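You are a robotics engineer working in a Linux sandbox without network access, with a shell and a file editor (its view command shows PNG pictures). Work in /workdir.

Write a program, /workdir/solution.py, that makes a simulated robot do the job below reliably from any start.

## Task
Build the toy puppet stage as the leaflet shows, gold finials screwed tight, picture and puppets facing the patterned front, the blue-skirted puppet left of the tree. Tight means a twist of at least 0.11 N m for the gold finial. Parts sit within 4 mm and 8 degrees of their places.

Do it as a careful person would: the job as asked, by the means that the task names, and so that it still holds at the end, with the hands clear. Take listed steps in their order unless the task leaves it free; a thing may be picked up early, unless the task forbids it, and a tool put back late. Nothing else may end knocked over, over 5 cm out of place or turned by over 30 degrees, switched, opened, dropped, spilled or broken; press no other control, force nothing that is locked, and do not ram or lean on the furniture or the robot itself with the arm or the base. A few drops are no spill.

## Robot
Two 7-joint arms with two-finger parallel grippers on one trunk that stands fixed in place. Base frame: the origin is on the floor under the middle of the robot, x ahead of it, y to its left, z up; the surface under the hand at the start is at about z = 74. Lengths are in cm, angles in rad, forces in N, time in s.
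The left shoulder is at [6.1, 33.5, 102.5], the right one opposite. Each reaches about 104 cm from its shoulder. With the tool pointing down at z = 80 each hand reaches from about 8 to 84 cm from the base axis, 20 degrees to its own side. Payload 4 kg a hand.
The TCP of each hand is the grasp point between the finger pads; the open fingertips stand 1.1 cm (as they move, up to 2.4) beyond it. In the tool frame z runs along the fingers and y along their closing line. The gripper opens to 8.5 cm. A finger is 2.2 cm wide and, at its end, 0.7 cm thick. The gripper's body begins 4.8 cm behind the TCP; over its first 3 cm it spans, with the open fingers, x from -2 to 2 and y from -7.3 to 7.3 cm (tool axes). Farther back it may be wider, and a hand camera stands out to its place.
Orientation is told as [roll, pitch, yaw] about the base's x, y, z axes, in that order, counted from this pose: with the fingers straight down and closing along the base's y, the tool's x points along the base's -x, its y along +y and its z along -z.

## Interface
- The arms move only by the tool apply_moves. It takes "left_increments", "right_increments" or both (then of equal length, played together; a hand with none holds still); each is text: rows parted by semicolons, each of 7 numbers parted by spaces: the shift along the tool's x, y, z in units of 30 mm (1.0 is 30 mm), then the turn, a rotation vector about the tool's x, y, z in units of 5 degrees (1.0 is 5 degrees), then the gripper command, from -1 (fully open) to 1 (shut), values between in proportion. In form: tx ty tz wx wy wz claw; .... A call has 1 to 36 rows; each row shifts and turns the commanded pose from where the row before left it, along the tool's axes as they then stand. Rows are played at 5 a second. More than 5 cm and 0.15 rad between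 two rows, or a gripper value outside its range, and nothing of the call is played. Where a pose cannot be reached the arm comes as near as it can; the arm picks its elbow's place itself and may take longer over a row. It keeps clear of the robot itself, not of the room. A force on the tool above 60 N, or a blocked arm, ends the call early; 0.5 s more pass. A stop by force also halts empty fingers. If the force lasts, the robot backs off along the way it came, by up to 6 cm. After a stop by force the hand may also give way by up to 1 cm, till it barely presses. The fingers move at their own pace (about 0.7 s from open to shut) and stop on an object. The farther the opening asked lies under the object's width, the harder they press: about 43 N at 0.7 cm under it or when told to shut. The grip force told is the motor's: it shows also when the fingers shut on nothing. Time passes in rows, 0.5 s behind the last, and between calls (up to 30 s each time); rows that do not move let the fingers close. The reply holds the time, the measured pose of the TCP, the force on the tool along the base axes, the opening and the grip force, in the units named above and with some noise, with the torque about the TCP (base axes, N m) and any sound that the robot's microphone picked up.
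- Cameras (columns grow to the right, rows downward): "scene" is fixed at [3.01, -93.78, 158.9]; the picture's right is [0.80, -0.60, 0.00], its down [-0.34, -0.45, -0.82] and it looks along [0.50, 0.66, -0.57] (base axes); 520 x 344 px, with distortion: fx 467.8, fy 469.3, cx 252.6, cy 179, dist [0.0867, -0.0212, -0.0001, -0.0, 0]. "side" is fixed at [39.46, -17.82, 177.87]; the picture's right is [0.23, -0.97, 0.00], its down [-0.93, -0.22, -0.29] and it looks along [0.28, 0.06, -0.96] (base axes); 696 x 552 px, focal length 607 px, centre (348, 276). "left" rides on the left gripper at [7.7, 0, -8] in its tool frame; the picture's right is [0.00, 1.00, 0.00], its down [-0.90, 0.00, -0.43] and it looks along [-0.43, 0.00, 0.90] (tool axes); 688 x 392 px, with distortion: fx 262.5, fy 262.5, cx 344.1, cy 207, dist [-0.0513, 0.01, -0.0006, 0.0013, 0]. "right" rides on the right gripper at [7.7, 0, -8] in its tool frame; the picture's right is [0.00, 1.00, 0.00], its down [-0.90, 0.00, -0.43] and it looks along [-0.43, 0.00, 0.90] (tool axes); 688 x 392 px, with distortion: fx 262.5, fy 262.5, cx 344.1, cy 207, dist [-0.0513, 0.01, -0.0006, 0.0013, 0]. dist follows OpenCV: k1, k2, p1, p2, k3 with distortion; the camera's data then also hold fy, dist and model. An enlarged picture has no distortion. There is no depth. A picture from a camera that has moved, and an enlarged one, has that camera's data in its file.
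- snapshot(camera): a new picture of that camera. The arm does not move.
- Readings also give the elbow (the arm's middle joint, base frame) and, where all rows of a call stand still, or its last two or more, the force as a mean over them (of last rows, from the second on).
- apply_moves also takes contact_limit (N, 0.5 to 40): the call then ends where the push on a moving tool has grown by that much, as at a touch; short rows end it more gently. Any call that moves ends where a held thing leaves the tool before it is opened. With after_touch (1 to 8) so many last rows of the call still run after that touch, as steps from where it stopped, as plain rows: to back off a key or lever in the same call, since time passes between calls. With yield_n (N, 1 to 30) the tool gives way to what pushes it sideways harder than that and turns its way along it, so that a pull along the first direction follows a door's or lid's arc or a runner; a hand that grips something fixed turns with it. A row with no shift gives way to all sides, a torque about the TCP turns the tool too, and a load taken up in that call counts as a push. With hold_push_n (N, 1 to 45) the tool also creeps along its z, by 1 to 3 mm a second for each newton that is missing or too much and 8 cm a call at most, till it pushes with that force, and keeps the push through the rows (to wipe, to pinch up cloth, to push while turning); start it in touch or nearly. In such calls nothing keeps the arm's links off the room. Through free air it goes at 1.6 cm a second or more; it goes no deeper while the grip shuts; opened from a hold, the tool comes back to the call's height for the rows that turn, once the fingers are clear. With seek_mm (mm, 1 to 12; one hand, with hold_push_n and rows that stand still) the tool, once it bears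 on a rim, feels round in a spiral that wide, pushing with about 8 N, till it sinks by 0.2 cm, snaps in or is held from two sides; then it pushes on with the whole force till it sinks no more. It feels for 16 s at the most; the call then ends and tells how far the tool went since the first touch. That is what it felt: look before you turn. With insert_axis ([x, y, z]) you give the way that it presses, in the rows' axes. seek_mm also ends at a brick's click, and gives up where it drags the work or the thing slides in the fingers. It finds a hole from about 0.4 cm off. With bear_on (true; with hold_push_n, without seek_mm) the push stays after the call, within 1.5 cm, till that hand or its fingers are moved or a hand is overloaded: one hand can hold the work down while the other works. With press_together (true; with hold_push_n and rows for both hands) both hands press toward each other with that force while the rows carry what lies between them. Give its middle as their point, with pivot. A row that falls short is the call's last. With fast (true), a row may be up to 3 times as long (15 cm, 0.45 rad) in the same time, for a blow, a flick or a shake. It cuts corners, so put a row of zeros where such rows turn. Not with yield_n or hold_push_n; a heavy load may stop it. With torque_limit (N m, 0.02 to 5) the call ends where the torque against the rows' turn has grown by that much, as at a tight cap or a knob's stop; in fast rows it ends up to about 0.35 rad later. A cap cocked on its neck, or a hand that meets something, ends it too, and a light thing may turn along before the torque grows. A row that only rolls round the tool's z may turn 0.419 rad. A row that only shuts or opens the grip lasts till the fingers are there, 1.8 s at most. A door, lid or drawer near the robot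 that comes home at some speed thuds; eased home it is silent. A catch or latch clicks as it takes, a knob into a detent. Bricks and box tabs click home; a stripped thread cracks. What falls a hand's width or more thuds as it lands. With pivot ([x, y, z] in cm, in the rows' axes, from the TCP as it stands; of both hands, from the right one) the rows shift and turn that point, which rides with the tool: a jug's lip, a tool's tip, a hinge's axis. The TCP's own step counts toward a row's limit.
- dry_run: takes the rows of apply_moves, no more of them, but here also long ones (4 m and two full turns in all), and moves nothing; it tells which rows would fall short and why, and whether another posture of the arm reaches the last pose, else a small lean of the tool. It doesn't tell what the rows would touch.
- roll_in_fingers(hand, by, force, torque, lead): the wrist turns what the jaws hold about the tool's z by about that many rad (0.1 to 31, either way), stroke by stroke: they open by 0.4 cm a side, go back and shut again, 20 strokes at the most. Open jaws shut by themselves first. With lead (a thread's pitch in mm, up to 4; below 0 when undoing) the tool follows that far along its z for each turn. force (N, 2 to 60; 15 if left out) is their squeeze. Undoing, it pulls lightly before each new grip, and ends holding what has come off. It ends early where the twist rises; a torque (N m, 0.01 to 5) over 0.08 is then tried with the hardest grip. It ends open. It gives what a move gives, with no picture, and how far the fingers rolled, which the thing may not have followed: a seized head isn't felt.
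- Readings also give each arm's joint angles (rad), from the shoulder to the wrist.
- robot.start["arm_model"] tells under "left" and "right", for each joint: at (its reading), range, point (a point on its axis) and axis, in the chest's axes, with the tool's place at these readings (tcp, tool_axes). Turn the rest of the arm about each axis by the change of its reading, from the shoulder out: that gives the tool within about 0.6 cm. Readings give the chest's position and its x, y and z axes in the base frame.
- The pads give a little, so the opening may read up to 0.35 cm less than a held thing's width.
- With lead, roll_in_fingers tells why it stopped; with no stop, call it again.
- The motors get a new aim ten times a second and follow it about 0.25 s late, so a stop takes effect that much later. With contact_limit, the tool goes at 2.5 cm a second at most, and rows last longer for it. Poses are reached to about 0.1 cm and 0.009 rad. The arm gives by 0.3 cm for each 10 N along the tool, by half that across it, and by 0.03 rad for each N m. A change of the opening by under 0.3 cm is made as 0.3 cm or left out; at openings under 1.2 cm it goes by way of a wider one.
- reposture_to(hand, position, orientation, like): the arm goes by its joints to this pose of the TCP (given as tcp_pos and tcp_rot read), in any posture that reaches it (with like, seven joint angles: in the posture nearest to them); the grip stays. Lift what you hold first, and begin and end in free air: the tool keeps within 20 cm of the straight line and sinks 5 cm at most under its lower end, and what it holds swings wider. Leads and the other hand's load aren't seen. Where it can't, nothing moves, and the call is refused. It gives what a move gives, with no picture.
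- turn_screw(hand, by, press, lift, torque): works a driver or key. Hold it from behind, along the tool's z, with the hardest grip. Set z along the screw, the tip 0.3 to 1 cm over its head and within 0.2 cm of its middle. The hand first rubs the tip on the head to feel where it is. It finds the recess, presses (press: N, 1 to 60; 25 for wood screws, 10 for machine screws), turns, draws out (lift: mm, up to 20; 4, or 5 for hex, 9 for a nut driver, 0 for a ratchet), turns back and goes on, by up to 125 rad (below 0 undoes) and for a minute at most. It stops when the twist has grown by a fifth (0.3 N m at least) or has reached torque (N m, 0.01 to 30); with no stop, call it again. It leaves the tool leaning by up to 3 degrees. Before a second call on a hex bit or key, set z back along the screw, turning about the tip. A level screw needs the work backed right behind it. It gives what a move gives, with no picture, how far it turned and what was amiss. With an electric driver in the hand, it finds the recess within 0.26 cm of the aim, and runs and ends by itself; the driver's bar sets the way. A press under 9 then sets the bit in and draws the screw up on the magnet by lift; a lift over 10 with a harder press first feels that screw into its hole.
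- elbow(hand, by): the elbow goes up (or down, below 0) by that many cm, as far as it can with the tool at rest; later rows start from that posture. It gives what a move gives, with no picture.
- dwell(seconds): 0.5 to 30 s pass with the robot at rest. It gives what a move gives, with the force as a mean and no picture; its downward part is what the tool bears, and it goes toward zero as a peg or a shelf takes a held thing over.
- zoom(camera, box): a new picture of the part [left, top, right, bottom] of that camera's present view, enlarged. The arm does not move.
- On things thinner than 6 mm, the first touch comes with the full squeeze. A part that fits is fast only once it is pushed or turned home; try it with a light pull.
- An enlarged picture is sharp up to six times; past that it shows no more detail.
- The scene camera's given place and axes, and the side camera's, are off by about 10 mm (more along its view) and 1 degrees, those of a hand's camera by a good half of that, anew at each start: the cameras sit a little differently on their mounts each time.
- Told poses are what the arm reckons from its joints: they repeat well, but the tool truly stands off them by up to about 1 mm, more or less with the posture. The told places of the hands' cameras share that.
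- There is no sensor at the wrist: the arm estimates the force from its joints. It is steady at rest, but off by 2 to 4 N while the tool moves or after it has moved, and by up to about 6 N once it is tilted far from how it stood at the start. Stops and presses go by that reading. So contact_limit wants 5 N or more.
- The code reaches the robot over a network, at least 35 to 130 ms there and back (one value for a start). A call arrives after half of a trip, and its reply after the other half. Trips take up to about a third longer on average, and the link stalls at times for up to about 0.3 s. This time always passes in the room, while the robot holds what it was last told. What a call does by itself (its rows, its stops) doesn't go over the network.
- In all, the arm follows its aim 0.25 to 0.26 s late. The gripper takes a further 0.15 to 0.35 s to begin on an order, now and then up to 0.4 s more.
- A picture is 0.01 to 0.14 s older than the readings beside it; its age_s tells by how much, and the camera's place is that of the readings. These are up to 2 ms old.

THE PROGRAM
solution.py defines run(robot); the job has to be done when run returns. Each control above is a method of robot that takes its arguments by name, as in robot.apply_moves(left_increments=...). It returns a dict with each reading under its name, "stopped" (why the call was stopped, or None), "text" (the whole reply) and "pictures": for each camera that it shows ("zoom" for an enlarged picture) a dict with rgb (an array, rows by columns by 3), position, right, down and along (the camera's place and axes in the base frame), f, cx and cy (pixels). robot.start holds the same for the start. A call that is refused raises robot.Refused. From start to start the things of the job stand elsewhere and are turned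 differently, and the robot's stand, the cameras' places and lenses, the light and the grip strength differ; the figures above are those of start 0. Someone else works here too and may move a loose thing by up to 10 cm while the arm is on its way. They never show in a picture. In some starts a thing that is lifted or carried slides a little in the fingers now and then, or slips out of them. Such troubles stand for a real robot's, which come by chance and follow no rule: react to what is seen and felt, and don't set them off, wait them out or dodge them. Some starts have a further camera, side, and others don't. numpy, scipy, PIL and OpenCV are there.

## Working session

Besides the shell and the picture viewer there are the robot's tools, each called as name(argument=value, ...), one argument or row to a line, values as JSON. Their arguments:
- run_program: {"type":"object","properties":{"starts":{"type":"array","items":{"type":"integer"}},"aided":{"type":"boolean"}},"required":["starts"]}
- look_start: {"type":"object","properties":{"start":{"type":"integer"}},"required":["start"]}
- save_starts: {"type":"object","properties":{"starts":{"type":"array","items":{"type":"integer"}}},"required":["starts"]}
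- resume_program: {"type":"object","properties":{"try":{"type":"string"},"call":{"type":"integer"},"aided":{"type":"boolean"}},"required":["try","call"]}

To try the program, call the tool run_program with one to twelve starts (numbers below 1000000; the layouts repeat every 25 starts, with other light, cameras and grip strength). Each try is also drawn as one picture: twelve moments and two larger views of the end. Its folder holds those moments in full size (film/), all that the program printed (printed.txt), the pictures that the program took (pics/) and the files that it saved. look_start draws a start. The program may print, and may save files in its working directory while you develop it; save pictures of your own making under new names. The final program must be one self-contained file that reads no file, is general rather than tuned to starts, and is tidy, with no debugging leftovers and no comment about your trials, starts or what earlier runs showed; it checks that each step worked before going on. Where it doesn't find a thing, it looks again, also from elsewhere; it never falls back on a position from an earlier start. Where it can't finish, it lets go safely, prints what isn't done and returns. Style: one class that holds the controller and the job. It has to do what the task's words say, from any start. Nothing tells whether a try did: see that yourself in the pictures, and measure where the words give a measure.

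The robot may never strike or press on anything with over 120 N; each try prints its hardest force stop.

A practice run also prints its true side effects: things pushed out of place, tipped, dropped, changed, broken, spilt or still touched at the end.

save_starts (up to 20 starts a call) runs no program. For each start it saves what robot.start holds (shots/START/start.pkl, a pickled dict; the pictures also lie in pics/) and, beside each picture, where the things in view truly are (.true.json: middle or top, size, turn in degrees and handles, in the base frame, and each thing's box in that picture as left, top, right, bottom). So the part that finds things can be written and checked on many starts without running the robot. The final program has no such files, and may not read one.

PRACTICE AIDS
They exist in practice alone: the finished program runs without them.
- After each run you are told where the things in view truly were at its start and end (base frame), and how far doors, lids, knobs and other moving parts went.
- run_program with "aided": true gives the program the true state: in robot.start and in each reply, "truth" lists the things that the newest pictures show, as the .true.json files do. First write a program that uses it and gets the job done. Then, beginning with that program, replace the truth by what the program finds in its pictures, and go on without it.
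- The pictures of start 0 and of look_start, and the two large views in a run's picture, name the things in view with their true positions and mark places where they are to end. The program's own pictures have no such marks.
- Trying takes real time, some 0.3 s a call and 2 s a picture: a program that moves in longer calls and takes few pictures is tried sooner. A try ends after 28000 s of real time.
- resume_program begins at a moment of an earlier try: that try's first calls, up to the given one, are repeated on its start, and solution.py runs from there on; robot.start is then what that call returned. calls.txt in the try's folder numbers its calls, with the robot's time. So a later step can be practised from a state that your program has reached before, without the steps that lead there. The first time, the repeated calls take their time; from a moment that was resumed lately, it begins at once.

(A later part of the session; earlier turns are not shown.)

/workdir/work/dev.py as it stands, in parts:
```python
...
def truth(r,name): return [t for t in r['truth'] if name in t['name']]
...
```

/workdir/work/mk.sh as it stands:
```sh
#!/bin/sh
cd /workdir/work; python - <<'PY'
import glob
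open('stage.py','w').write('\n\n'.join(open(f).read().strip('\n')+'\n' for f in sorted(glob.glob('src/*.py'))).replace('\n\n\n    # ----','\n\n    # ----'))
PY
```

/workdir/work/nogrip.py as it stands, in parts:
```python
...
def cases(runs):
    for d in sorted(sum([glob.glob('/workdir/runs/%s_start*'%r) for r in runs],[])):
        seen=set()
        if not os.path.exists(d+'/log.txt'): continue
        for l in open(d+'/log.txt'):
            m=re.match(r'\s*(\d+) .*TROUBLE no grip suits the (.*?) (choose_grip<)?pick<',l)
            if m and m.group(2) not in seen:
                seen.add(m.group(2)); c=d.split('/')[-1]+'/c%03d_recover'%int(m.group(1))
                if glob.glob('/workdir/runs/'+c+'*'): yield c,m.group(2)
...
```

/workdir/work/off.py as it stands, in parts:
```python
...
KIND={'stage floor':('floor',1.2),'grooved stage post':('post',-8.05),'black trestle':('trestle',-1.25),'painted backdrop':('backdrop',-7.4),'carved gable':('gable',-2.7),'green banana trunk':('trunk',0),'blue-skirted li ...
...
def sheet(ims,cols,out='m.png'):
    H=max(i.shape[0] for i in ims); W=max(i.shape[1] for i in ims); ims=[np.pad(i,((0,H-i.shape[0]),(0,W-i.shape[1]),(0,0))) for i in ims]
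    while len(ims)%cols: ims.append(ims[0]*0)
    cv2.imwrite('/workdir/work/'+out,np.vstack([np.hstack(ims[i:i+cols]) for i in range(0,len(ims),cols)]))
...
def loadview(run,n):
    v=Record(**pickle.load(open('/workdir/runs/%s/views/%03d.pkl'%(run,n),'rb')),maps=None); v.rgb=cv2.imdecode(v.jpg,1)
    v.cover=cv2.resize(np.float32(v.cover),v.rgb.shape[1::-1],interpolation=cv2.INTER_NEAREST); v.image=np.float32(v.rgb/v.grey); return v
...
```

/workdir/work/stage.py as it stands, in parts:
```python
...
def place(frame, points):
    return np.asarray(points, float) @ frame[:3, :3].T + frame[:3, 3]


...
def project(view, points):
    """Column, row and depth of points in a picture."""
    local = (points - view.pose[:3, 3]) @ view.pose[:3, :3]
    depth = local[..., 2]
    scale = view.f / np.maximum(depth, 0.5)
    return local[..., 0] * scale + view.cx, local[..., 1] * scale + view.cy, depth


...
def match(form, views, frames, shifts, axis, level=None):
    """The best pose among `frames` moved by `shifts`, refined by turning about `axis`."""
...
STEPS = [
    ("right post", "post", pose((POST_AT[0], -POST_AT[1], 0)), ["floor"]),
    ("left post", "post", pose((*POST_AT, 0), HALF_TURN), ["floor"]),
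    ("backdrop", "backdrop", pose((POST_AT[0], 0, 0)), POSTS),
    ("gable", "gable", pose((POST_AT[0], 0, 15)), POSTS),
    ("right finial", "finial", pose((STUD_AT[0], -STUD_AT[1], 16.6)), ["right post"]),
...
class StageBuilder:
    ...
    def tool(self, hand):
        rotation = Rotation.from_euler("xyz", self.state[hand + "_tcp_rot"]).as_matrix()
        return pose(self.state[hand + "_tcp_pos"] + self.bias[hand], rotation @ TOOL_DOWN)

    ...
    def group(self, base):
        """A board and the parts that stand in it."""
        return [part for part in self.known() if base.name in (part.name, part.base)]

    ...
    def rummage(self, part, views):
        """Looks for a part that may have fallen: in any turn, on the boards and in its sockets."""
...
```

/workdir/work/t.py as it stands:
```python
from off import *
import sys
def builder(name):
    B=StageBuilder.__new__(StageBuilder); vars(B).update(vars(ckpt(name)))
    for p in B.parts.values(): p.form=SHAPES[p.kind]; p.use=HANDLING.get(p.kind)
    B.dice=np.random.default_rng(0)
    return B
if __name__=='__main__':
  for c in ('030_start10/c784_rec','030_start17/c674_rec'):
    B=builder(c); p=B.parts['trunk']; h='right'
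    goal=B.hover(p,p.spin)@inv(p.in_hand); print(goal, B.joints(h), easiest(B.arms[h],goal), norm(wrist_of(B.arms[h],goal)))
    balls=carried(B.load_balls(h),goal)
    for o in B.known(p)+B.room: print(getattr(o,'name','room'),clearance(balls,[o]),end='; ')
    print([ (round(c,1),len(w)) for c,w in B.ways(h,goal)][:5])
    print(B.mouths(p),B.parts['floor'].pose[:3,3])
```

```bash
cd /workdir/runs; for d in 036_* 039_*; do echo "== $d"; grep -E "DROP|examine|TROUBLE|RESULT.*False" $d/log.txt | cut -c1-150 | awk '{k=$3" "$4" "$5" "$6; if(k!=last) print; last=k}' | head -30; done | head -230
```

```text
== 036_start228
== 039_start301
281  332.1   DROP right trestle at row 4
282  335.1  TROUBLE the right trestle slipped out of the fingers call<call<drive<travel<install<persist
315  371.6     examine right trestle views 309-315 n 50 no  -18.2 0.23 0.39 t60 | -19.4 0.22 0.39 t161 | -19.6 0.25 0.41 t89
360  478.3  TROUBLE not found: right trestle need<install<persist
391  513.8     examine right trestle views 385-391 n 50 no  -13.1 0.27 0.49 t53 | -14.7 0.28 0.48 t88 | -15.5 0.27 0.45 t69
439  616.0  TROUBLE not found: right trestle need<install<persist
468  646.1     examine right trestle views 462-468 n 50 no  -17.5 0.24 0.47 t75 | -19.2 0.21 0.36 t162 | -19.4 0.19 0.35 t167
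500  717.2  TROUBLE no grip suits the right trestle choose_grip<pick<install<persist
522  736.4  RESULT right trestle False
536  764.5   DROP left trestle at row 5
537  767.8  TROUBLE the left trestle slipped out of the fingers call<call<drive<travel<install<persist
571  804.2     examine left trestle views 566-571 n 6 FOUND  err [ 0.1  -0.04 -0.11] yaw 8 tilt 90/90 31.1 0.78 1.42 t90
== 039_start302
352  423.3   DROP left trestle at row 3
353  427.3  TROUBLE the left trestle slipped out of the fingers call<call<drive<travel<install<persist
384  458.4     examine left trestle views 379-384 n 10 FOUND  err [ 0.08  0.13 -0.03] yaw -14 tilt 179/180 35.6 0.75 1.29 t179 | 35.6 0.75 1.29 t179
454  568.8   DROP trunk at row 2
455  571.5  TROUBLE the trunk slipped out of the fingers call<call<drive<travel<install<persist
484  627.9     examine trunk views 479-484 n 34 FOUND  err [0.08 0.03 0.01] yaw 90 tilt 180/180 66.0 0.81 1.65 t179 | 65.7 0.80 1.66 t178 | 59.6 0.74 
607  793.2   DROP blue puppet at row 4
608  796.3  TROUBLE the blue puppet slipped out of the fingers call<call<drive<travel<install<persist
642  865.5     examine blue puppet views 637-642 n 50 FOUND  err [ 0.12  0.09 -0.13] yaw 42 tilt 94/93 18.1 0.63 0.98 t94 | 9.4 0.54 0.83 t93 | 5.8 0.
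642  865.5  TROUBLE no grip suits the blue puppet choose_grip<pick<install<persist
697  890.2  RESULT blue puppet False
709  912.2   DROP red puppet at row 4
710  915.2  TROUBLE the red puppet slipped out of the fingers call<call<drive<travel<install<persist
741  952.9     examine red puppet views 735-741 n 50 no  -0.5 0.31 0.49 t93 | -1.1 0.27 0.49 t91 | -3.5 0.34 0.55 t99
829 1200.1  TROUBLE not found: red puppet need<install<persist
857 1231.5     examine red puppet views 852-857 n 50 no  0.2 0.47 0.67 t93 | -0.2 0.41 0.61 t93 | -0.5 0.25 0.42 t93
938 1444.4  TROUBLE not found: red puppet need<install<persist
970 1495.6     examine red puppet views 963-970 n 50 no  -2.0 0.33 0.51 t92 | -3.6 0.28 0.50 t92 | -4.4 0.30 0.52 t124
1042 1691.2  TROUBLE not found: red puppet need<install<persist
1074 1744.4     examine red puppet views 1067-1074 n 50 no  -2.0 0.32 0.50 t92 | -2.1 0.31 0.51 t93 | -3.6 0.29 0.48 t92
1143 1945.5  TROUBLE not found: red puppet need<install<persist
1143 1945.5  RESULT red puppet False
== 039_start303
 95  125.3   DROP left post at row 4
 96  128.3  TROUBLE the left post slipped out of the fingers call<call<drive<travel<install<persist
128  170.7     examine left post views 123-128 n 18 FOUND  err [-0.07  0.09  0.  ] yaw -0 tilt 90/90 56.8 0.76 1.30 t90 | 46.5 0.72 1.24 t90 | 45.0 0.
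261  354.3   DROP gable at row 4
262  357.4  TROUBLE the gable slipped out of the fingers call<call<drive<travel<install<persist
306  422.6     examine gable views 301-306 n 6 FOUND  err [ 0.09  0.02 -0.01] yaw 1 tilt 0/0 90.9 0.79 1.45 t0 | 90.7 0.79 1.45 t0
406  524.8   DROP right finial at row 5
407  528.1  TROUBLE the right finial slipped out of the fingers call<call<drive<travel<install<persist
449  582.3     examine right finial views 444-449 n 44 FOUND  err [-0.02  0.11 -0.03] yaw -55 tilt 0/0 13.3 0.83 1.70 t0 | 7.5 0.67 1.49 t39 | 7.0 0.6
512  666.7   DROP left finial at row 3
513  669.5  TROUBLE the left finial slipped out of the fingers call<call<drive<travel<install<persist
541  701.8     examine left finial views 536-541 n 42 FOUND  err [-0.03  0.16  0.04] yaw -56 tilt 125/128 11.9 0.80 1.64 t125 | 8.3 0.70 1.44 t58 | 7.
556  734.1  TROUBLE the left hand has no clear way travel<reach_for<grasp<pick<install<persist
== 039_start304
345  407.4   DROP left trestle at row 2
346  410.0  TROUBLE the left trestle slipped out of the fingers call<call<drive<travel<install<persist
377  442.1     examine left trestle views 371-377 n 50 no  0.2 0.46 0.57 t90 | -3.7 0.35 0.56 t117 | -4.2 0.27 0.44 t90
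434  569.1  TROUBLE not found: left trestle need<install<persist
461  603.0     examine left trestle views 458-461 n 50 no  -4.0 0.29 0.47 t93 | -6.1 0.15 0.28 t127 | -6.1 0.16 0.31 t77
529  717.0   DROP trunk at row 5
530  720.3  TROUBLE the trunk slipped out of the fingers call<call<drive<travel<install<persist
563  785.9     examine trunk views 558-563 n 50 FOUND  err [-0.12  0.12  0.06] yaw -43 tilt 180/180 46.9 0.73 1.49 t179 | 46.8 0.73 1.48 t179 | 40.8 0
641  889.0  TROUBLE the trunk would not go home lower<install<persist
953 1184.6   DROP blue puppet at row 4
954 1187.8  TROUBLE the blue puppet slipped out of the fingers call<call<drive<travel<install<persist
996 1247.8     examine blue puppet views 990-996 n 28 FOUND  err [ 0.02  0.05 -0.01] yaw -46 tilt 93/93 23.0 0.65 1.06 t93 | 16.9 0.60 0.95 t93 | 10.5
1076 1389.7   DROP red puppet at row 5
1077 1392.9  TROUBLE the red puppet slipped out of the fingers call<call<drive<travel<install<persist
1107 1436.8     examine red puppet views 1102-1107 n 50 no  -0.0 0.00 0.23 t84 | -0.0 0.00 0.22 t96 | -0.0 0.00 0.24 t82
1180 1642.5  TROUBLE not found: red puppet need<install<persist
1219 1697.7     examine red puppet views 1214-1219 n 50 no  0.3 0.50 0.60 t93 | -0.1 0.44 0.57 t93 | -0.8 0.31 0.50 t122
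1291 1881.7  TROUBLE not found: red puppet need<install<persist
1320 1925.5     examine red puppet views 1313-1320 n 50 no  -0.5 0.11 0.24 t93 | -1.0 0.13 0.34 t93 | -1.2 0.11 0.34 t93
1394 2129.1  TROUBLE not found: red puppet need<install<persist
1420 2164.8     examine red puppet views 1415-1420 n 50 no  -1.2 0.12 0.32 t93 | -1.7 0.34 0.59 t101 | -1.8 0.13 0.31 t93
1491 2358.3  TROUBLE not found: red puppet need<install<persist
1491 2358.3  RESULT red puppet False
== 039_start306
308  367.9   DROP right trestle at row 3
309  370.8  TROUBLE the right trestle slipped out of the fingers call<call<drive<travel<install<persist
342  408.9     examine right trestle views 336-342 n 50 no  -9.8 0.33 0.61 t101 | -10.9 0.30 0.55 t178 | -10.9 0.30 0.55 t178
391  518.1  TROUBLE no grip suits the right trestle choose_grip<pick<install<persist
464  558.5  RESULT right trestle False
== 039_start307
276  347.4   DROP right trestle at row 2
277  350.0  TROUBLE the right trestle slipped out of the fingers call<call<drive<travel<install<persist
310  391.6     examine right trestle views 304-310 n 50 no  -4.5 0.24 0.36 t90 | -5.0 0.34 0.47 t90 | -5.1 0.17 0.27 t122
427  567.5   DROP trunk at row 4
428  570.6  TROUBLE the trunk slipped out of the fingers call<call<drive<travel<install<persist
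459  634.3     examine trunk views 454-459 n 34 FOUND  err [-0.05  0.   -0.04] yaw -0 tilt 0/0 74.5 0.83 1.66 t0 | 74.5 0.83 1.66 t0 | 65.6 0.83 1.65 
537  741.2   DROP tree at row 5
538  744.4  TROUBLE the tree slipped out of the fingers call<call<drive<travel<install<persist
566  781.8     examine tree views 561-566 n 50 FOUND  err [ 0.07 -0.11 -0.06] yaw -84 tilt 109/109 37.9 0.73 1.20 t109 | 10.5 0.65 0.82 t97 | 3.0 0.47
566  781.8  TROUBLE no grip suits the tree choose_grip<pick<install<persist
620  802.6  RESULT tree False
634  833.1   DROP blue puppet at row 3
635  836.0  TROUBLE the blue puppet slipped out of the fingers call<call<drive<travel<install<persist
666  874.0     examine blue puppet views 661-666 n 50 FOUND  err [-0.21 -0.11 -0.08] yaw 0 tilt 0/0 25.8 0.70 1.19 t0 | -3.2 0.32 0.43 t93 | -16.9 0.2
== 039_start308
267  331.5   DROP gable at row 3
268  334.3  TROUBLE the gable slipped out of the fingers call<call<drive<travel<install<persist
299  378.5     examine gable views 294-299 n 4 FOUND  err [ 0.09 -0.01 -0.06] yaw 0 tilt 94/95 91.2 0.77 1.45 t94
504  649.5   DROP trunk at row 2
505  652.1  TROUBLE the trunk slipped out of the fingers call<call<drive<travel<install<persist
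536  714.2     examine trunk views 531-536 n 50 FOUND  err [ 0.12 -0.05 -0.09] yaw -0 tilt 46/48 58.8 0.77 1.59 t42 | 58.0 0.76 1.58 t46 | 56.5 0.77 1
536  714.2  TROUBLE no grip suits the trunk choose_grip<pick<install<persist
591  737.1  RESULT trunk False
== 039_start309
 52   78.4   DROP right post at row 4
 53   81.5  TROUBLE the right post slipped out of the fingers call<call<drive<travel<install<persist
 85  117.9     examine right post views 80-85 n 32 FOUND  err [-0.01 -0.02 -0.05] yaw -1 tilt 90/90 67.3 0.77 1.51 t90 | 51.0 0.71 1.40 t90 | 50.1 0.6
258  350.9   DROP gable at row 5
259  354.2  TROUBLE the gable slipped out of the fingers call<call<drive<travel<install<persist
290  399.7     examine gable views 285-290 n 10 FOUND  err [-0.06 -0.06 -0.01] yaw 0 tilt 1/0 95.5 0.78 1.43 t1 | 95.5 0.78 1.43 t1
372  503.1   DROP right finial at row 2
373  505.8  TROUBLE the right finial slipped out of the fingers call<call<drive<travel<install<persist
402  542.1     examine right finial views 397-402 n 20 FOUND  err [ 0.07  0.03 -0.03] yaw 1 tilt 89/90 12.9 0.82 1.66 t89 | 6.5 0.64 1.43 t17 | 6.4 0.
457  617.0   DROP left finial at row 3
458  619.9  TROUBLE the left finial slipped out of the fingers call<call<drive<travel<install<persist
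485  655.4     examine left finial views 479-485 n 38 FOUND  err [ 0.11  0.11 -0.02] yaw -73 tilt 0/0 13.2 0.83 1.67 t0 | 8.2 0.68 1.50 t83 | 8.1 0.69
== 039_start311
109  147.3   DROP left post at row 4
110  150.3  TROUBLE the left post slipped out of the fingers call<call<drive<travel<install<persist
147  211.3     examine left post views 141-147 n 50 FOUND  err [ 0.09 -0.06 -0.04] yaw -11 tilt 101/101 85.9 0.78 1.44 t101 | 73.0 0.73 1.34 t79 | 64.
342  408.9   DROP gable at row 3
343  411.7  TROUBLE the gable slipped out of the fingers call<call<drive<travel<install<persist
373  450.8     examine gable views 368-373 n 6 FOUND  err [-0.13 -0.09 -0.03] yaw 0 tilt 0/0 84.5 0.75 1.42 t1 | 84.1 0.74 1.42 t1
448  543.1   DROP right finial at row 2
449  545.7  TROUBLE the right finial slipped out of the fingers call<call<drive<travel<install<persist
478  580.8     examine right finial views 473-478 n 50 FOUND  err [ 0.06 -0.02 -0.02] yaw 15 tilt 127/128 13.7 0.84 1.70 t127 | 6.6 0.64 1.42 t75 | 6.
530  651.5   DROP left finial at row 2
531  654.1  TROUBLE the left finial slipped out of the fingers call<call<drive<travel<install<persist
560  694.1     examine left finial views 555-560 n 44 FOUND  err [ 0.14 -0.04 -0.05] yaw -75 tilt 0/0 9.9 0.83 1.68 t0 | 6.8 0.71 1.49 t98 | 5.6 0.67 
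== 039_start314
284  350.7   DROP right trestle at row 4
285  353.8  TROUBLE the right trestle slipped out of the fingers call<call<drive<travel<install<persist
317  389.2     examine right trestle views 312-317 n 50 no  29.9 0.85 1.52 t0 | 9.7 0.59 0.94 t179 | 9.2 0.59 0.93 t179
380  539.2  TROUBLE the right trestle was moved spot<reach_for<grasp<pick<install<persist
410  565.1     examine right trestle views 407-410 n 50 no  -3.1 0.27 0.39 t80 | -4.4 0.19 0.35 t96 | -5.1 0.09 0.20 t76
444  638.1  TROUBLE no grip suits the right trestle choose_grip<pick<install<persist
484  657.8  RESULT right trestle False
498  685.9   DROP left trestle at row 5
499  689.2  TROUBLE the left trestle slipped out of the fingers call<call<drive<travel<install<persist
533  722.0     examine left trestle views 528-533 n 50 no  -0.8 0.42 0.58 t90 | -1.0 0.42 0.60 t90 | -2.3 0.35 0.49 t90
590  848.8  TROUBLE not found: left trestle need<install<persist
620  873.3     examine left trestle views 615-620 n 4 FOUND  err [-0.04 -0.09 -0.02] yaw 9 tilt 90/90 40.1 0.80 1.32 t90
== 039_start316
 64  115.3   DROP right post at row 5
 65  118.6  TROUBLE the right post slipped out of the fingers call<call<drive<travel<install<persist
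 99  167.6     examine right post views 93-99 n 28 FOUND  err [-0.03  0.13  0.06] yaw -18 tilt 89/89 60.7 0.77 1.42 t89 | 48.1 0.69 1.30 t88 | 47.3 0.
276  399.7   DROP gable at row 5
277  403.0  TROUBLE the gable slipped out of the fingers call<call<drive<travel<install<persist
307  440.0     examine gable views 302-307 n 12 FOUND  err [-0.18  0.18  0.05] yaw -0 tilt 0/0 107.4 0.81 1.52 t0 | 107.4 0.81 1.52 t0 | 37.7 0.59 1.0
403  548.8   DROP right finial at row 4
404  551.9  TROUBLE the right finial slipped out of the fingers call<call<drive<travel<install<persist
446  615.9     examine right finial views 441-446 n 48 FOUND  err [-0.02  0.09  0.04] yaw -82 tilt 0/0 12.5 0.81 1.66 t0 | 6.4 0.64 1.43 t68 | 6.0 0.6
501  697.2     DROP left finial at row 2
502  700.0  TROUBLE the left finial slipped out of the fingers call<call<drive<park<unwind<travel<install<persist
530  734.8     examine left finial views 525-530 n 38 FOUND  err [-0.14  0.07  0.07] yaw -52 tilt 175/180 8.4 0.72 1.53 t175 | 6.7 0.67 1.48 t43 | 6.2
== 039_start323
220  287.1   DROP gable at row 3
221  290.0  TROUBLE the gable slipped out of the fingers call<call<drive<travel<install<persist
251  334.0     examine gable views 246-251 n 10 FOUND  err [-0.1  -0.08  0.04] yaw -0 tilt 1/0 108.4 0.83 1.60 t1 | 108.3 0.83 1.60 t1
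251  334.0  TROUBLE no grip suits the gable choose_grip<pick<install<persist
311  353.1  RESULT gable False
417  507.0   DROP trunk at row 4
418  510.1  TROUBLE the trunk slipped out of the fingers call<call<drive<travel<install<persist
456  621.1  TROUBLE not found: trunk need<install<persist
558  979.1  RESULT trunk False
```

```bash
cd /workdir/work; export OMP_NUM_THREADS=1 OPENBLAS_NUM_THREADS=1; cat > rum.py <<'E'
"""offline cases of rummage: first look after each drop"""
from t import *
import re,stage
NAME={v[0]:k for k,v in KIND.items()}
def cases(runs,first=True):
    for d in sorted(sum([glob.glob('/workdir/runs/%s_start*'%r) for r in runs],[])):
        run=d.split('/')[-1]; lines=open(d+'/log.txt').read().split('\n'); drop=None
        for i,l in enumerate(lines):
            m=re.match(r'\s*(\d+) .*TROUBLE the (.*?) slipped',l)
            if m: drop=m.group(2); start=i
            m=re.match(r'\s*(\d+) .*rummage (.*)',l)
            if m and m.group(2)==drop:
                n=int(m.group(1)); c=run+'/c%03d_examine_%s'%(n,drop.replace(' ','_'))
                if glob.glob('/workdir/runs/'+c+'*') and os.path.exists(d+'/views/%03d.pkl'%(n-1)):
                    kind=next(k for nm,k,*_ in STEPS if nm==drop); truth=None
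                    for q in lines[start:]:
                        t=re.match(r'\s*(\d+) .*TRUTH %s (\[.*?\]) (\S+) (\S+)'%NAME[kind],q)
                        if t: truth=Record(n=int(t.group(1)),centre=np.array(eval(t.group(2))),yaw=eval(t.group(3)),tilt=eval(t.group(4))); break
                    yield Record(run=run,n=n,c=c,name=drop,truth=truth)
                if first: drop=None
def load(k):
    B=builder(k.c)
    for p in B.parts.values(): vars(p).setdefault('tried',np.empty((0,4,4)))
    return B,B.parts[k.name],[loadview(k.run,j) for j in (k.n-1,k.n)]
if __name__=='__main__':
    for k in cases(sys.argv[1].split(',')):
        if len(sys.argv)>2 and not any(w in k.name for w in sys.argv[2].split(',')): continue
        B,p,V=load(k); out=[]; t=time.process_time()
        def ex(part,frame,*a):
            m=place(frame,part.form.middle); out.append('%s%.1f t%.0f'%('*' if k.truth and norm(m-k.truth.centre)<3 else ' ',norm(m-k.truth.centre) if k.truth else -1,np.degrees(np.arccos(np.clip(frame[2,2],-1,1)))))
        B.examine=ex; B.rummage(p,V)
        print(k.run,k.n,'%-13s'%k.name,k.truth and (k.truth.n,k.truth.centre.tolist(),k.truth.tilt),' | '.join(out),'%.0fs'%(time.process_time()-t),flush=True)
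E
sh mk.sh; (timeout 550 python rum.py 039 > r1.txt &  timeout 550 python rum.py 050 > r2.txt; wait); cat r1.txt r2.txt
```

```text
039_start301 308 right trestle (289, [60.8, 5.7, 74.7], 90)  27.8 t180 |  27.2 t90 3s
039_start301 565 left trestle  (544, [64.3, 34.4, 74.7], 90) *0.3 t90 |  18.0 t180 |  52.4 t90 3s
039_start302 378 left trestle  (359, [62.0, 22.7, 76.9], 180) *0.2 t180 |  15.5 t90 |  57.4 t90 3s
039_start302 478 trunk         (461, [45.4, -22.8, 75.4], 180) *0.1 t180 |  5.7 t0 30s
039_start302 734 red puppet    (715, [62.2, -28.7, 77.0], 85)  12.1 t93 |  18.9 t93 |  14.6 t0 14s
039_start303 122 left post     (101, [76.4, 14.9, 77.2], 90) *1.2 t90 |  71.8 t90 17s
039_start303 300 gable         (281, [62.6, -6.4, 79.1], 0) *0.1 t0 |  5.1 t92 13s
039_start303 443 right finial  (501, [69.7, -24.1, 94.9], 0)  43.6 t0 |  43.0 t0 2s
039_start303 535 left finial   (520, [63.4, 32.0, 75.0], 128) *0.5 t0 |  92.0 t0 2s
039_start304 370 left trestle  (351, [60.8, 19.3, 76.2], 90)  53.1 t90 |  47.2 t90 3s
039_start304 557 trunk         (540, [46.6, -17.5, 75.4], 180) *0.2 t180 |  5.4 t45 25s
039_start304 989 blue puppet   (972, [46.8, -47.2, 75.3], 93) *0.3 t93 10s
039_start304 1101 red puppet    (1084, [60.2, -37.7, 77.4], 93)  30.7 t93 |  37.6 t93 |  23.3 t0 9s
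039_start306 335 right trestle (316, [62.6, 7.0, 75.9], 65)  36.3 t90 |  30.2 t180 |  35.6 t90 2s
039_start307 303 right trestle (284, [57.4, 12.2, 76.2], 90)  42.6 t90 2s
039_start307 453 trunk         (436, [50.1, -19.7, 75.4], 0) *0.1 t0 |  4.4 t180 |  5.4 t0 21s
039_start307 560 tree          (543, [58.8, -16.8, 76.3], 109) *1.2 t90 1s
039_start307 660 blue puppet   (706, [64.9, -4.8, 84.6], 0)  50.3 t0 9s
039_start308 293 gable         (273, [55.9, -6.1, 74.9], 95) *0.1 t92 |  6.6 t92 10s
039_start308 530 trunk         (513, [50.6, -26.1, 75.6], 48) *0.4 t180 |  5.1 t0 |  4.6 t90 20s
039_start309 79 right post    (58, [82.1, -6.1, 75.0], 90) *0.1 t90 |  37.3 t90 11s
039_start309 284 gable         (264, [62.1, -10.1, 79.1], 0) *0.1 t0 10s
039_start309 396 right finial  (379, [55.5, 14.7, 75.3], 90) *0.2 t0 |  78.8 t0 1s
039_start309 478 left finial   (463, [70.0, 29.0, 75.5], 0) *0.2 t0 |  87.6 t90 1s
039_start311 367 gable         (348, [57.5, -3.8, 76.7], 0) *0.1 t0 |  4.0 t0 10s
039_start311 472 right finial  (455, [60.2, 11.5, 75.0], 128) *0.5 t0 |  73.8 t0 1s
039_start311 554 left finial   (539, [64.6, 37.8, 75.5], 0) *0.2 t0 |  96.8 t0 1s
039_start314 311 right trestle (292, [64.5, 7.8, 74.7], 90)  18.3 t90 |  31.6 t90 2s
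039_start314 527 left trestle  (506, [73.0, 28.9, 75.9], 90)  52.5 t90 |  53.2 t90 2s
039_start316 92 right post    (71, [69.8, 3.6, 77.4], 89) *0.2 t90 11s
039_start316 301 gable         (282, [61.8, -6.0, 79.1], 0) *0.2 t0 |  7.0 t92 10s
039_start316 440 right finial  (423, [56.7, 8.6, 75.5], 0) *0.2 t0 |  73.2 t0 1s
039_start316 524 left finial   (509, [56.6, 33.0, 75.4], 180) *0.6 t0 |  94.6 t90 1s
039_start323 245 gable         (226, [60.3, -2.6, 76.7], 0) *0.1 t0 |  4.2 t0 |  4.7 t92 11s
050_start700 171 backdrop      (150, [66.9, -49.6, 80.9], 52)  8.4 t90 |  5.9 t45 |  33.2 t90 38s
050_start701 165 backdrop      (144, [61.4, -31.9, 83.7], 1)  12.0 t45 |  49.3 t90 |  41.6 t45 37s
050_start702 173 backdrop      (152, [52.4, -30.9, 76.9], 88) *2.6 t45 |  7.8 t0 |  53.2 t90 32s
050_start703 172 backdrop      (151, [66.0, -26.1, 83.8], 1)  21.6 t45 |  23.1 t90 |  48.8 t90 28s
050_start704 167 backdrop      (146, [60.9, -44.5, 83.6], 0)  7.5 t0 |  7.3 t45 |  56.5 t0 26s
050_start705 176 backdrop      (155, [60.1, -41.9, 82.2], 37)  6.3 t90 |  5.2 t0 |  4.3 t45 26s
050_start706 179 backdrop      (158, [64.0, -20.5, 83.8], 0)  23.6 t0 |  29.1 t90 |  29.4 t45 26s
050_start707 167 backdrop      (146, [64.1, -22.6, 83.8], 0) *0.1 t0 |  21.5 t90 |  22.6 t45 26s
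050_start710 169 backdrop      (148, [63.2, -30.7, 83.7], 1)  14.6 t0 |  51.0 t90 |  20.0 t90 27s
050_start720 162 backdrop      (140, [61.4, -37.3, 83.6], 0)  6.2 t45 |  11.5 t0 |  57.2 t90 27s
050_start721 166 backdrop      (145, [61.7, -41.8, 82.6], 33)  4.1 t45 |  8.3 t90 |  61.0 t90 28s
```

```bash
cd /workdir/work; export OMP_NUM_THREADS=1 OPENBLAS_NUM_THREADS=1; cat > t22.py <<'E'
from rum import *
ims=[]
for k in cases(['039']):
    if ('trestle' in k.name or 'red' in k.name):
        B,p,V=load(k)
        for v in V:
            c,r,d=project(v,k.truth.centre); w=45
            im=v.rgb[...,::-1].copy(); im=np.pad(im,((200,200),(200,200),(0,0)))
            c=int(np.clip(c,-100,780))+200; r=int(np.clip(r,-100,480))+200
            im=cv2.resize(im[r-w:r+w,c-w:c+w][::-1,::-1],None,fx=3.3,fy=3.3,interpolation=cv2.INTER_CUBIC)
            cv2.putText(im,'%s %d'%(k.run[-3:],k.n),(3,14),0,.5,(0,255,255),1); ims.append(im)
sheet(ims,6)
E
python t22.py
```

```text
(no output)
```

View /workdir/work/m.png

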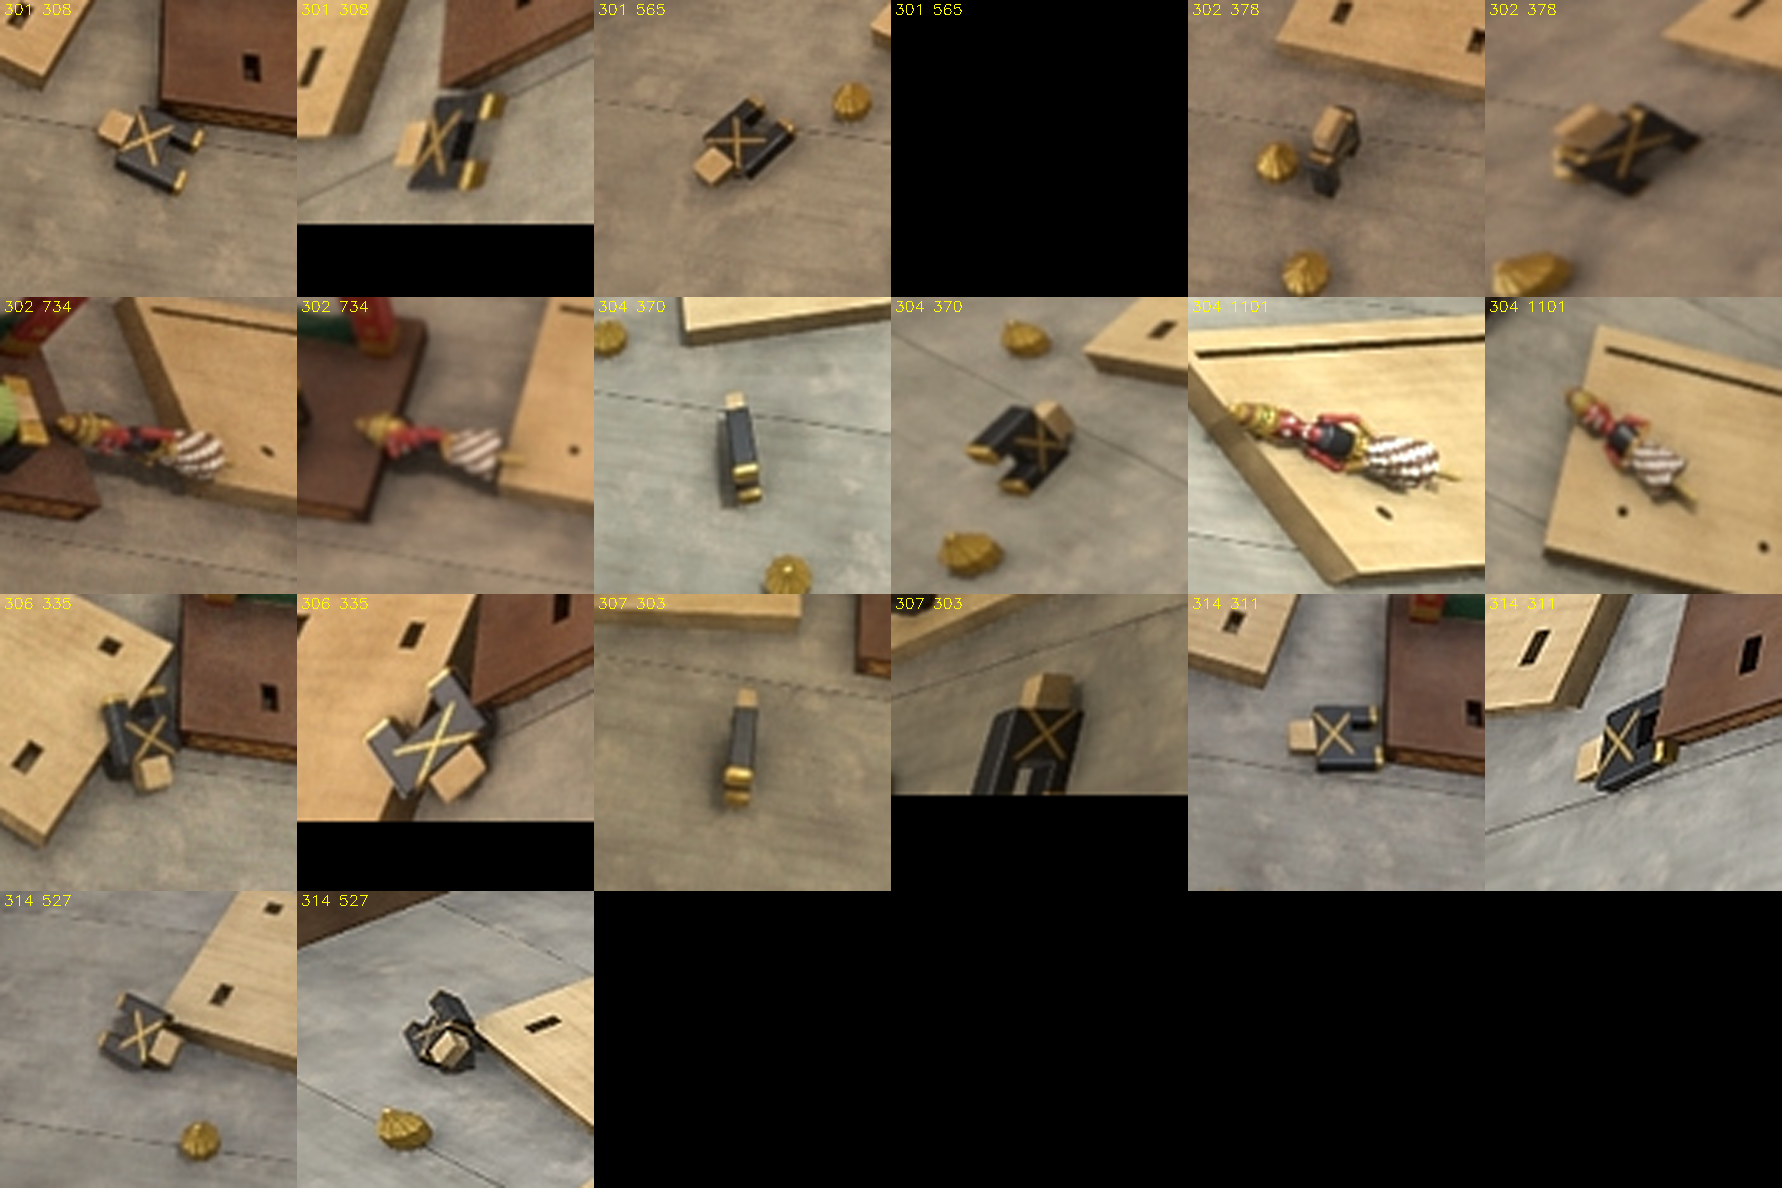

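```bash
cd /workdir/work; export OMP_NUM_THREADS=1 OPENBLAS_NUM_THREADS=1; python - <<'E'
s=open('rum.py').read()
s=s.replace("if m: drop=m.group(2); start=i","if m: drop=m.group(2); start=i; lost=int(m.group(1))")
s=s.replace("yield Record(run=run,","yield Record(lost=lost,run=run,")
s=s.replace("    return B,B.parts[k.name],[","""    A=builder(k.run+'/c%03d_recover'%k.lost); p=A.parts[k.name]; hand=min(HANDS,key=lambda h:A.state[h+'_opening'])
    B.parts[k.name].last=place(A.tool(hand)@p.in_hand,p.form.middle); B.parts[k.name].lastpose=A.tool(hand)@p.in_hand
    return B,B.parts[k.name],[""")
open('rum.py','w').write(s)
E
cat > t23.py <<'E'
from rum import *
for k in cases(['039','050']):
    B,p,V=load(k); a=place(p.haunts[0],p.form.middle)
    print(k.run,k.name,'last',p.last.round(0),'pick',a.round(0),'true',k.truth.centre,'d %.0f  dpick %.0f'%(norm((p.last-k.truth.centre)[:2]),norm((a-k.truth.centre)[:2])))
E
python t23.py
```

```text
039_start301 right trestle last [63.  1. 84.] pick [70. 13. 77.] true [60.8  5.7 74.7] d 5  dpick 12
039_start301 left trestle last [73. 19. 89.] pick [74. 22. 77.] true [64.3 34.4 74.7] d 18  dpick 16
039_start302 left trestle last [70. 10. 82.] pick [73. 24. 77.] true [62.  22.7 76.9] d 15  dpick 11
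039_start302 trunk last [ 52. -18.  81.] pick [ 48. -33.  75.] true [ 45.4 -22.8  75.4] d 8  dpick 10
039_start302 red puppet last [ 62. -25.  87.] pick [ 60. -45.  80.] true [ 62.2 -28.7  77. ] d 4  dpick 17
039_start303 left post last [77. 17. 96.] pick [80. 29. 84.] true [76.4 14.9 77.2] d 2  dpick 14
039_start303 gable last [ 64. -11.  98.] pick [60.  0. 77.] true [62.6 -6.4 79.1] d 5  dpick 7
039_start303 right finial last [59.  4. 93.] pick [57. 13. 75.] true [ 69.7 -24.1  94.9] d 31  dpick 39
039_start303 left finial last [63. 15. 88.] pick [55. 25. 75.] true [63.4 32.  75. ] d 17  dpick 11
039_start304 left trestle last [66. 12. 85.] pick [73. 20. 78.] true [60.8 19.3 76.2] d 8  dpick 12
039_start304 trunk last [ 54. -12.  84.] pick [ 47. -32.  75.] true [ 46.6 -17.5  75.4] d 10  dpick 14
039_start304 blue puppet last [ 50. -49.  87.] pick [ 57. -55.  80.] true [ 46.8 -47.2  75.3] d 4  dpick 13
039_start304 red puppet last [ 58. -41.  87.] pick [ 57. -47.  80.] true [ 60.2 -37.7  77.4] d 4  dpick 10
039_start306 right trestle last [62. -1. 85.] pick [61. 14. 77.] true [62.6  7.  75.9] d 8  dpick 7
039_start307 right trestle last [63.  4. 84.] pick [70. 11. 78.] true [57.4 12.2 76.2] d 10  dpick 12
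039_start307 trunk last [ 54. -12.  83.] pick [ 48. -30.  75.] true [ 50.1 -19.7  75.4] d 9  dpick 10
039_start307 tree last [ 57. -17.  88.] pick [ 59. -39.  80.] true [ 58.8 -16.8  76.3] d 2  dpick 22
039_start307 blue puppet last [ 63. -50.  92.] pick [ 63. -55.  80.] true [64.9 -4.8 84.6] d 45  dpick 50
039_start308 gable last [ 62. -10.  94.] pick [55. -4. 77.] true [55.9 -6.1 74.9] d 7  dpick 2
039_start308 trunk last [ 52. -18.  81.] pick [ 47. -32.  75.] true [ 50.6 -26.1  75.6] d 8  dpick 7
039_start309 right post last [78. -4. 91.] pick [84. 12. 84.] true [82.1 -6.1 75. ] d 5  dpick 18
039_start309 gable last [ 65. -12. 100.] pick [56. -7. 77.] true [ 62.1 -10.1  79.1] d 4  dpick 7
039_start309 right finial last [57.  4. 84.] pick [54. 17. 75.] true [55.5 14.7 75.3] d 11  dpick 3
039_start309 left finial last [71. 22. 90.] pick [70. 30. 75.] true [70.  29.  75.5] d 8  dpick 1
039_start311 gable last [61. -8. 93.] pick [54.  0. 77.] true [57.5 -3.8 76.7] d 6  dpick 5
039_start311 right finial last [63.  1. 84.] pick [64. 14. 75.] true [60.2 11.5 75. ] d 11  dpick 4
039_start311 left finial last [69. 23. 89.] pick [68. 30. 75.] true [64.6 37.8 75.5] d 15  dpick 9
039_start314 right trestle last [65.  1. 84.] pick [73. 14. 77.] true [64.5  7.8 74.7] d 6  dpick 11
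039_start314 left trestle last [69. 20. 85.] pick [76. 24. 78.] true [73.  28.9 75.9] d 10  dpick 6
039_start316 right post last [77. -1. 91.] pick [83. 17. 84.] true [69.8  3.6 77.4] d 9  dpick 19
039_start316 gable last [ 64. -10.  98.] pick [59. -1. 77.] true [61.8 -6.  79.1] d 5  dpick 6
039_start316 right finial last [58.  4. 84.] pick [55. 17. 75.] true [56.7  8.6 75.5] d 5  dpick 8
039_start316 left finial last [57. 39. 91.] pick [60. 33. 75.] true [56.6 33.  75.4] d 6  dpick 3
039_start323 gable last [63. -8. 94.] pick [59.  1. 77.] true [60.3 -2.6 76.7] d 6  dpick 4
050_start700 backdrop last [ 59. -47. 107.] pick [ 73. -47.  82.] true [ 66.9 -49.6  80.9] d 8  dpick 7
050_start701 backdrop last [ 61. -22.  98.] pick [ 68. -43.  82.] true [ 61.4 -31.9  83.7] d 10  dpick 13
050_start702 backdrop last [ 64. -22.  98.] pick [ 71. -48.  82.] true [ 52.4 -30.9  76.9] d 14  dpick 25
050_start703 backdrop last [ 66. -20.  98.] pick [ 73. -47.  82.] true [ 66.  -26.1  83.8] d 6  dpick 22
050_start704 backdrop last [ 61. -37.  95.] pick [ 68. -47.  82.] true [ 60.9 -44.5  83.6] d 8  dpick 7
050_start705 backdrop last [ 61. -40.  95.] pick [ 68. -45.  82.] true [ 60.1 -41.9  82.2] d 2  dpick 9
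050_start706 backdrop last [ 64. -15.  99.] pick [ 71. -48.  82.] true [ 64.  -20.5  83.8] d 5  dpick 28
050_start707 backdrop last [ 64. -18.  99.] pick [ 71. -44.  82.] true [ 64.1 -22.6  83.8] d 4  dpick 23
050_start710 backdrop last [ 64. -25.  97.] pick [ 71. -47.  82.] true [ 63.2 -30.7  83.7] d 6  dpick 18
050_start720 backdrop last [ 62. -31.  96.] pick [ 69. -43.  82.] true [ 61.4 -37.3  83.6] d 7  dpick 9
050_start721 backdrop last [ 62. -38. 100.] pick [ 69. -48.  82.] true [ 61.7 -41.8  82.6] d 4  dpick 9
```

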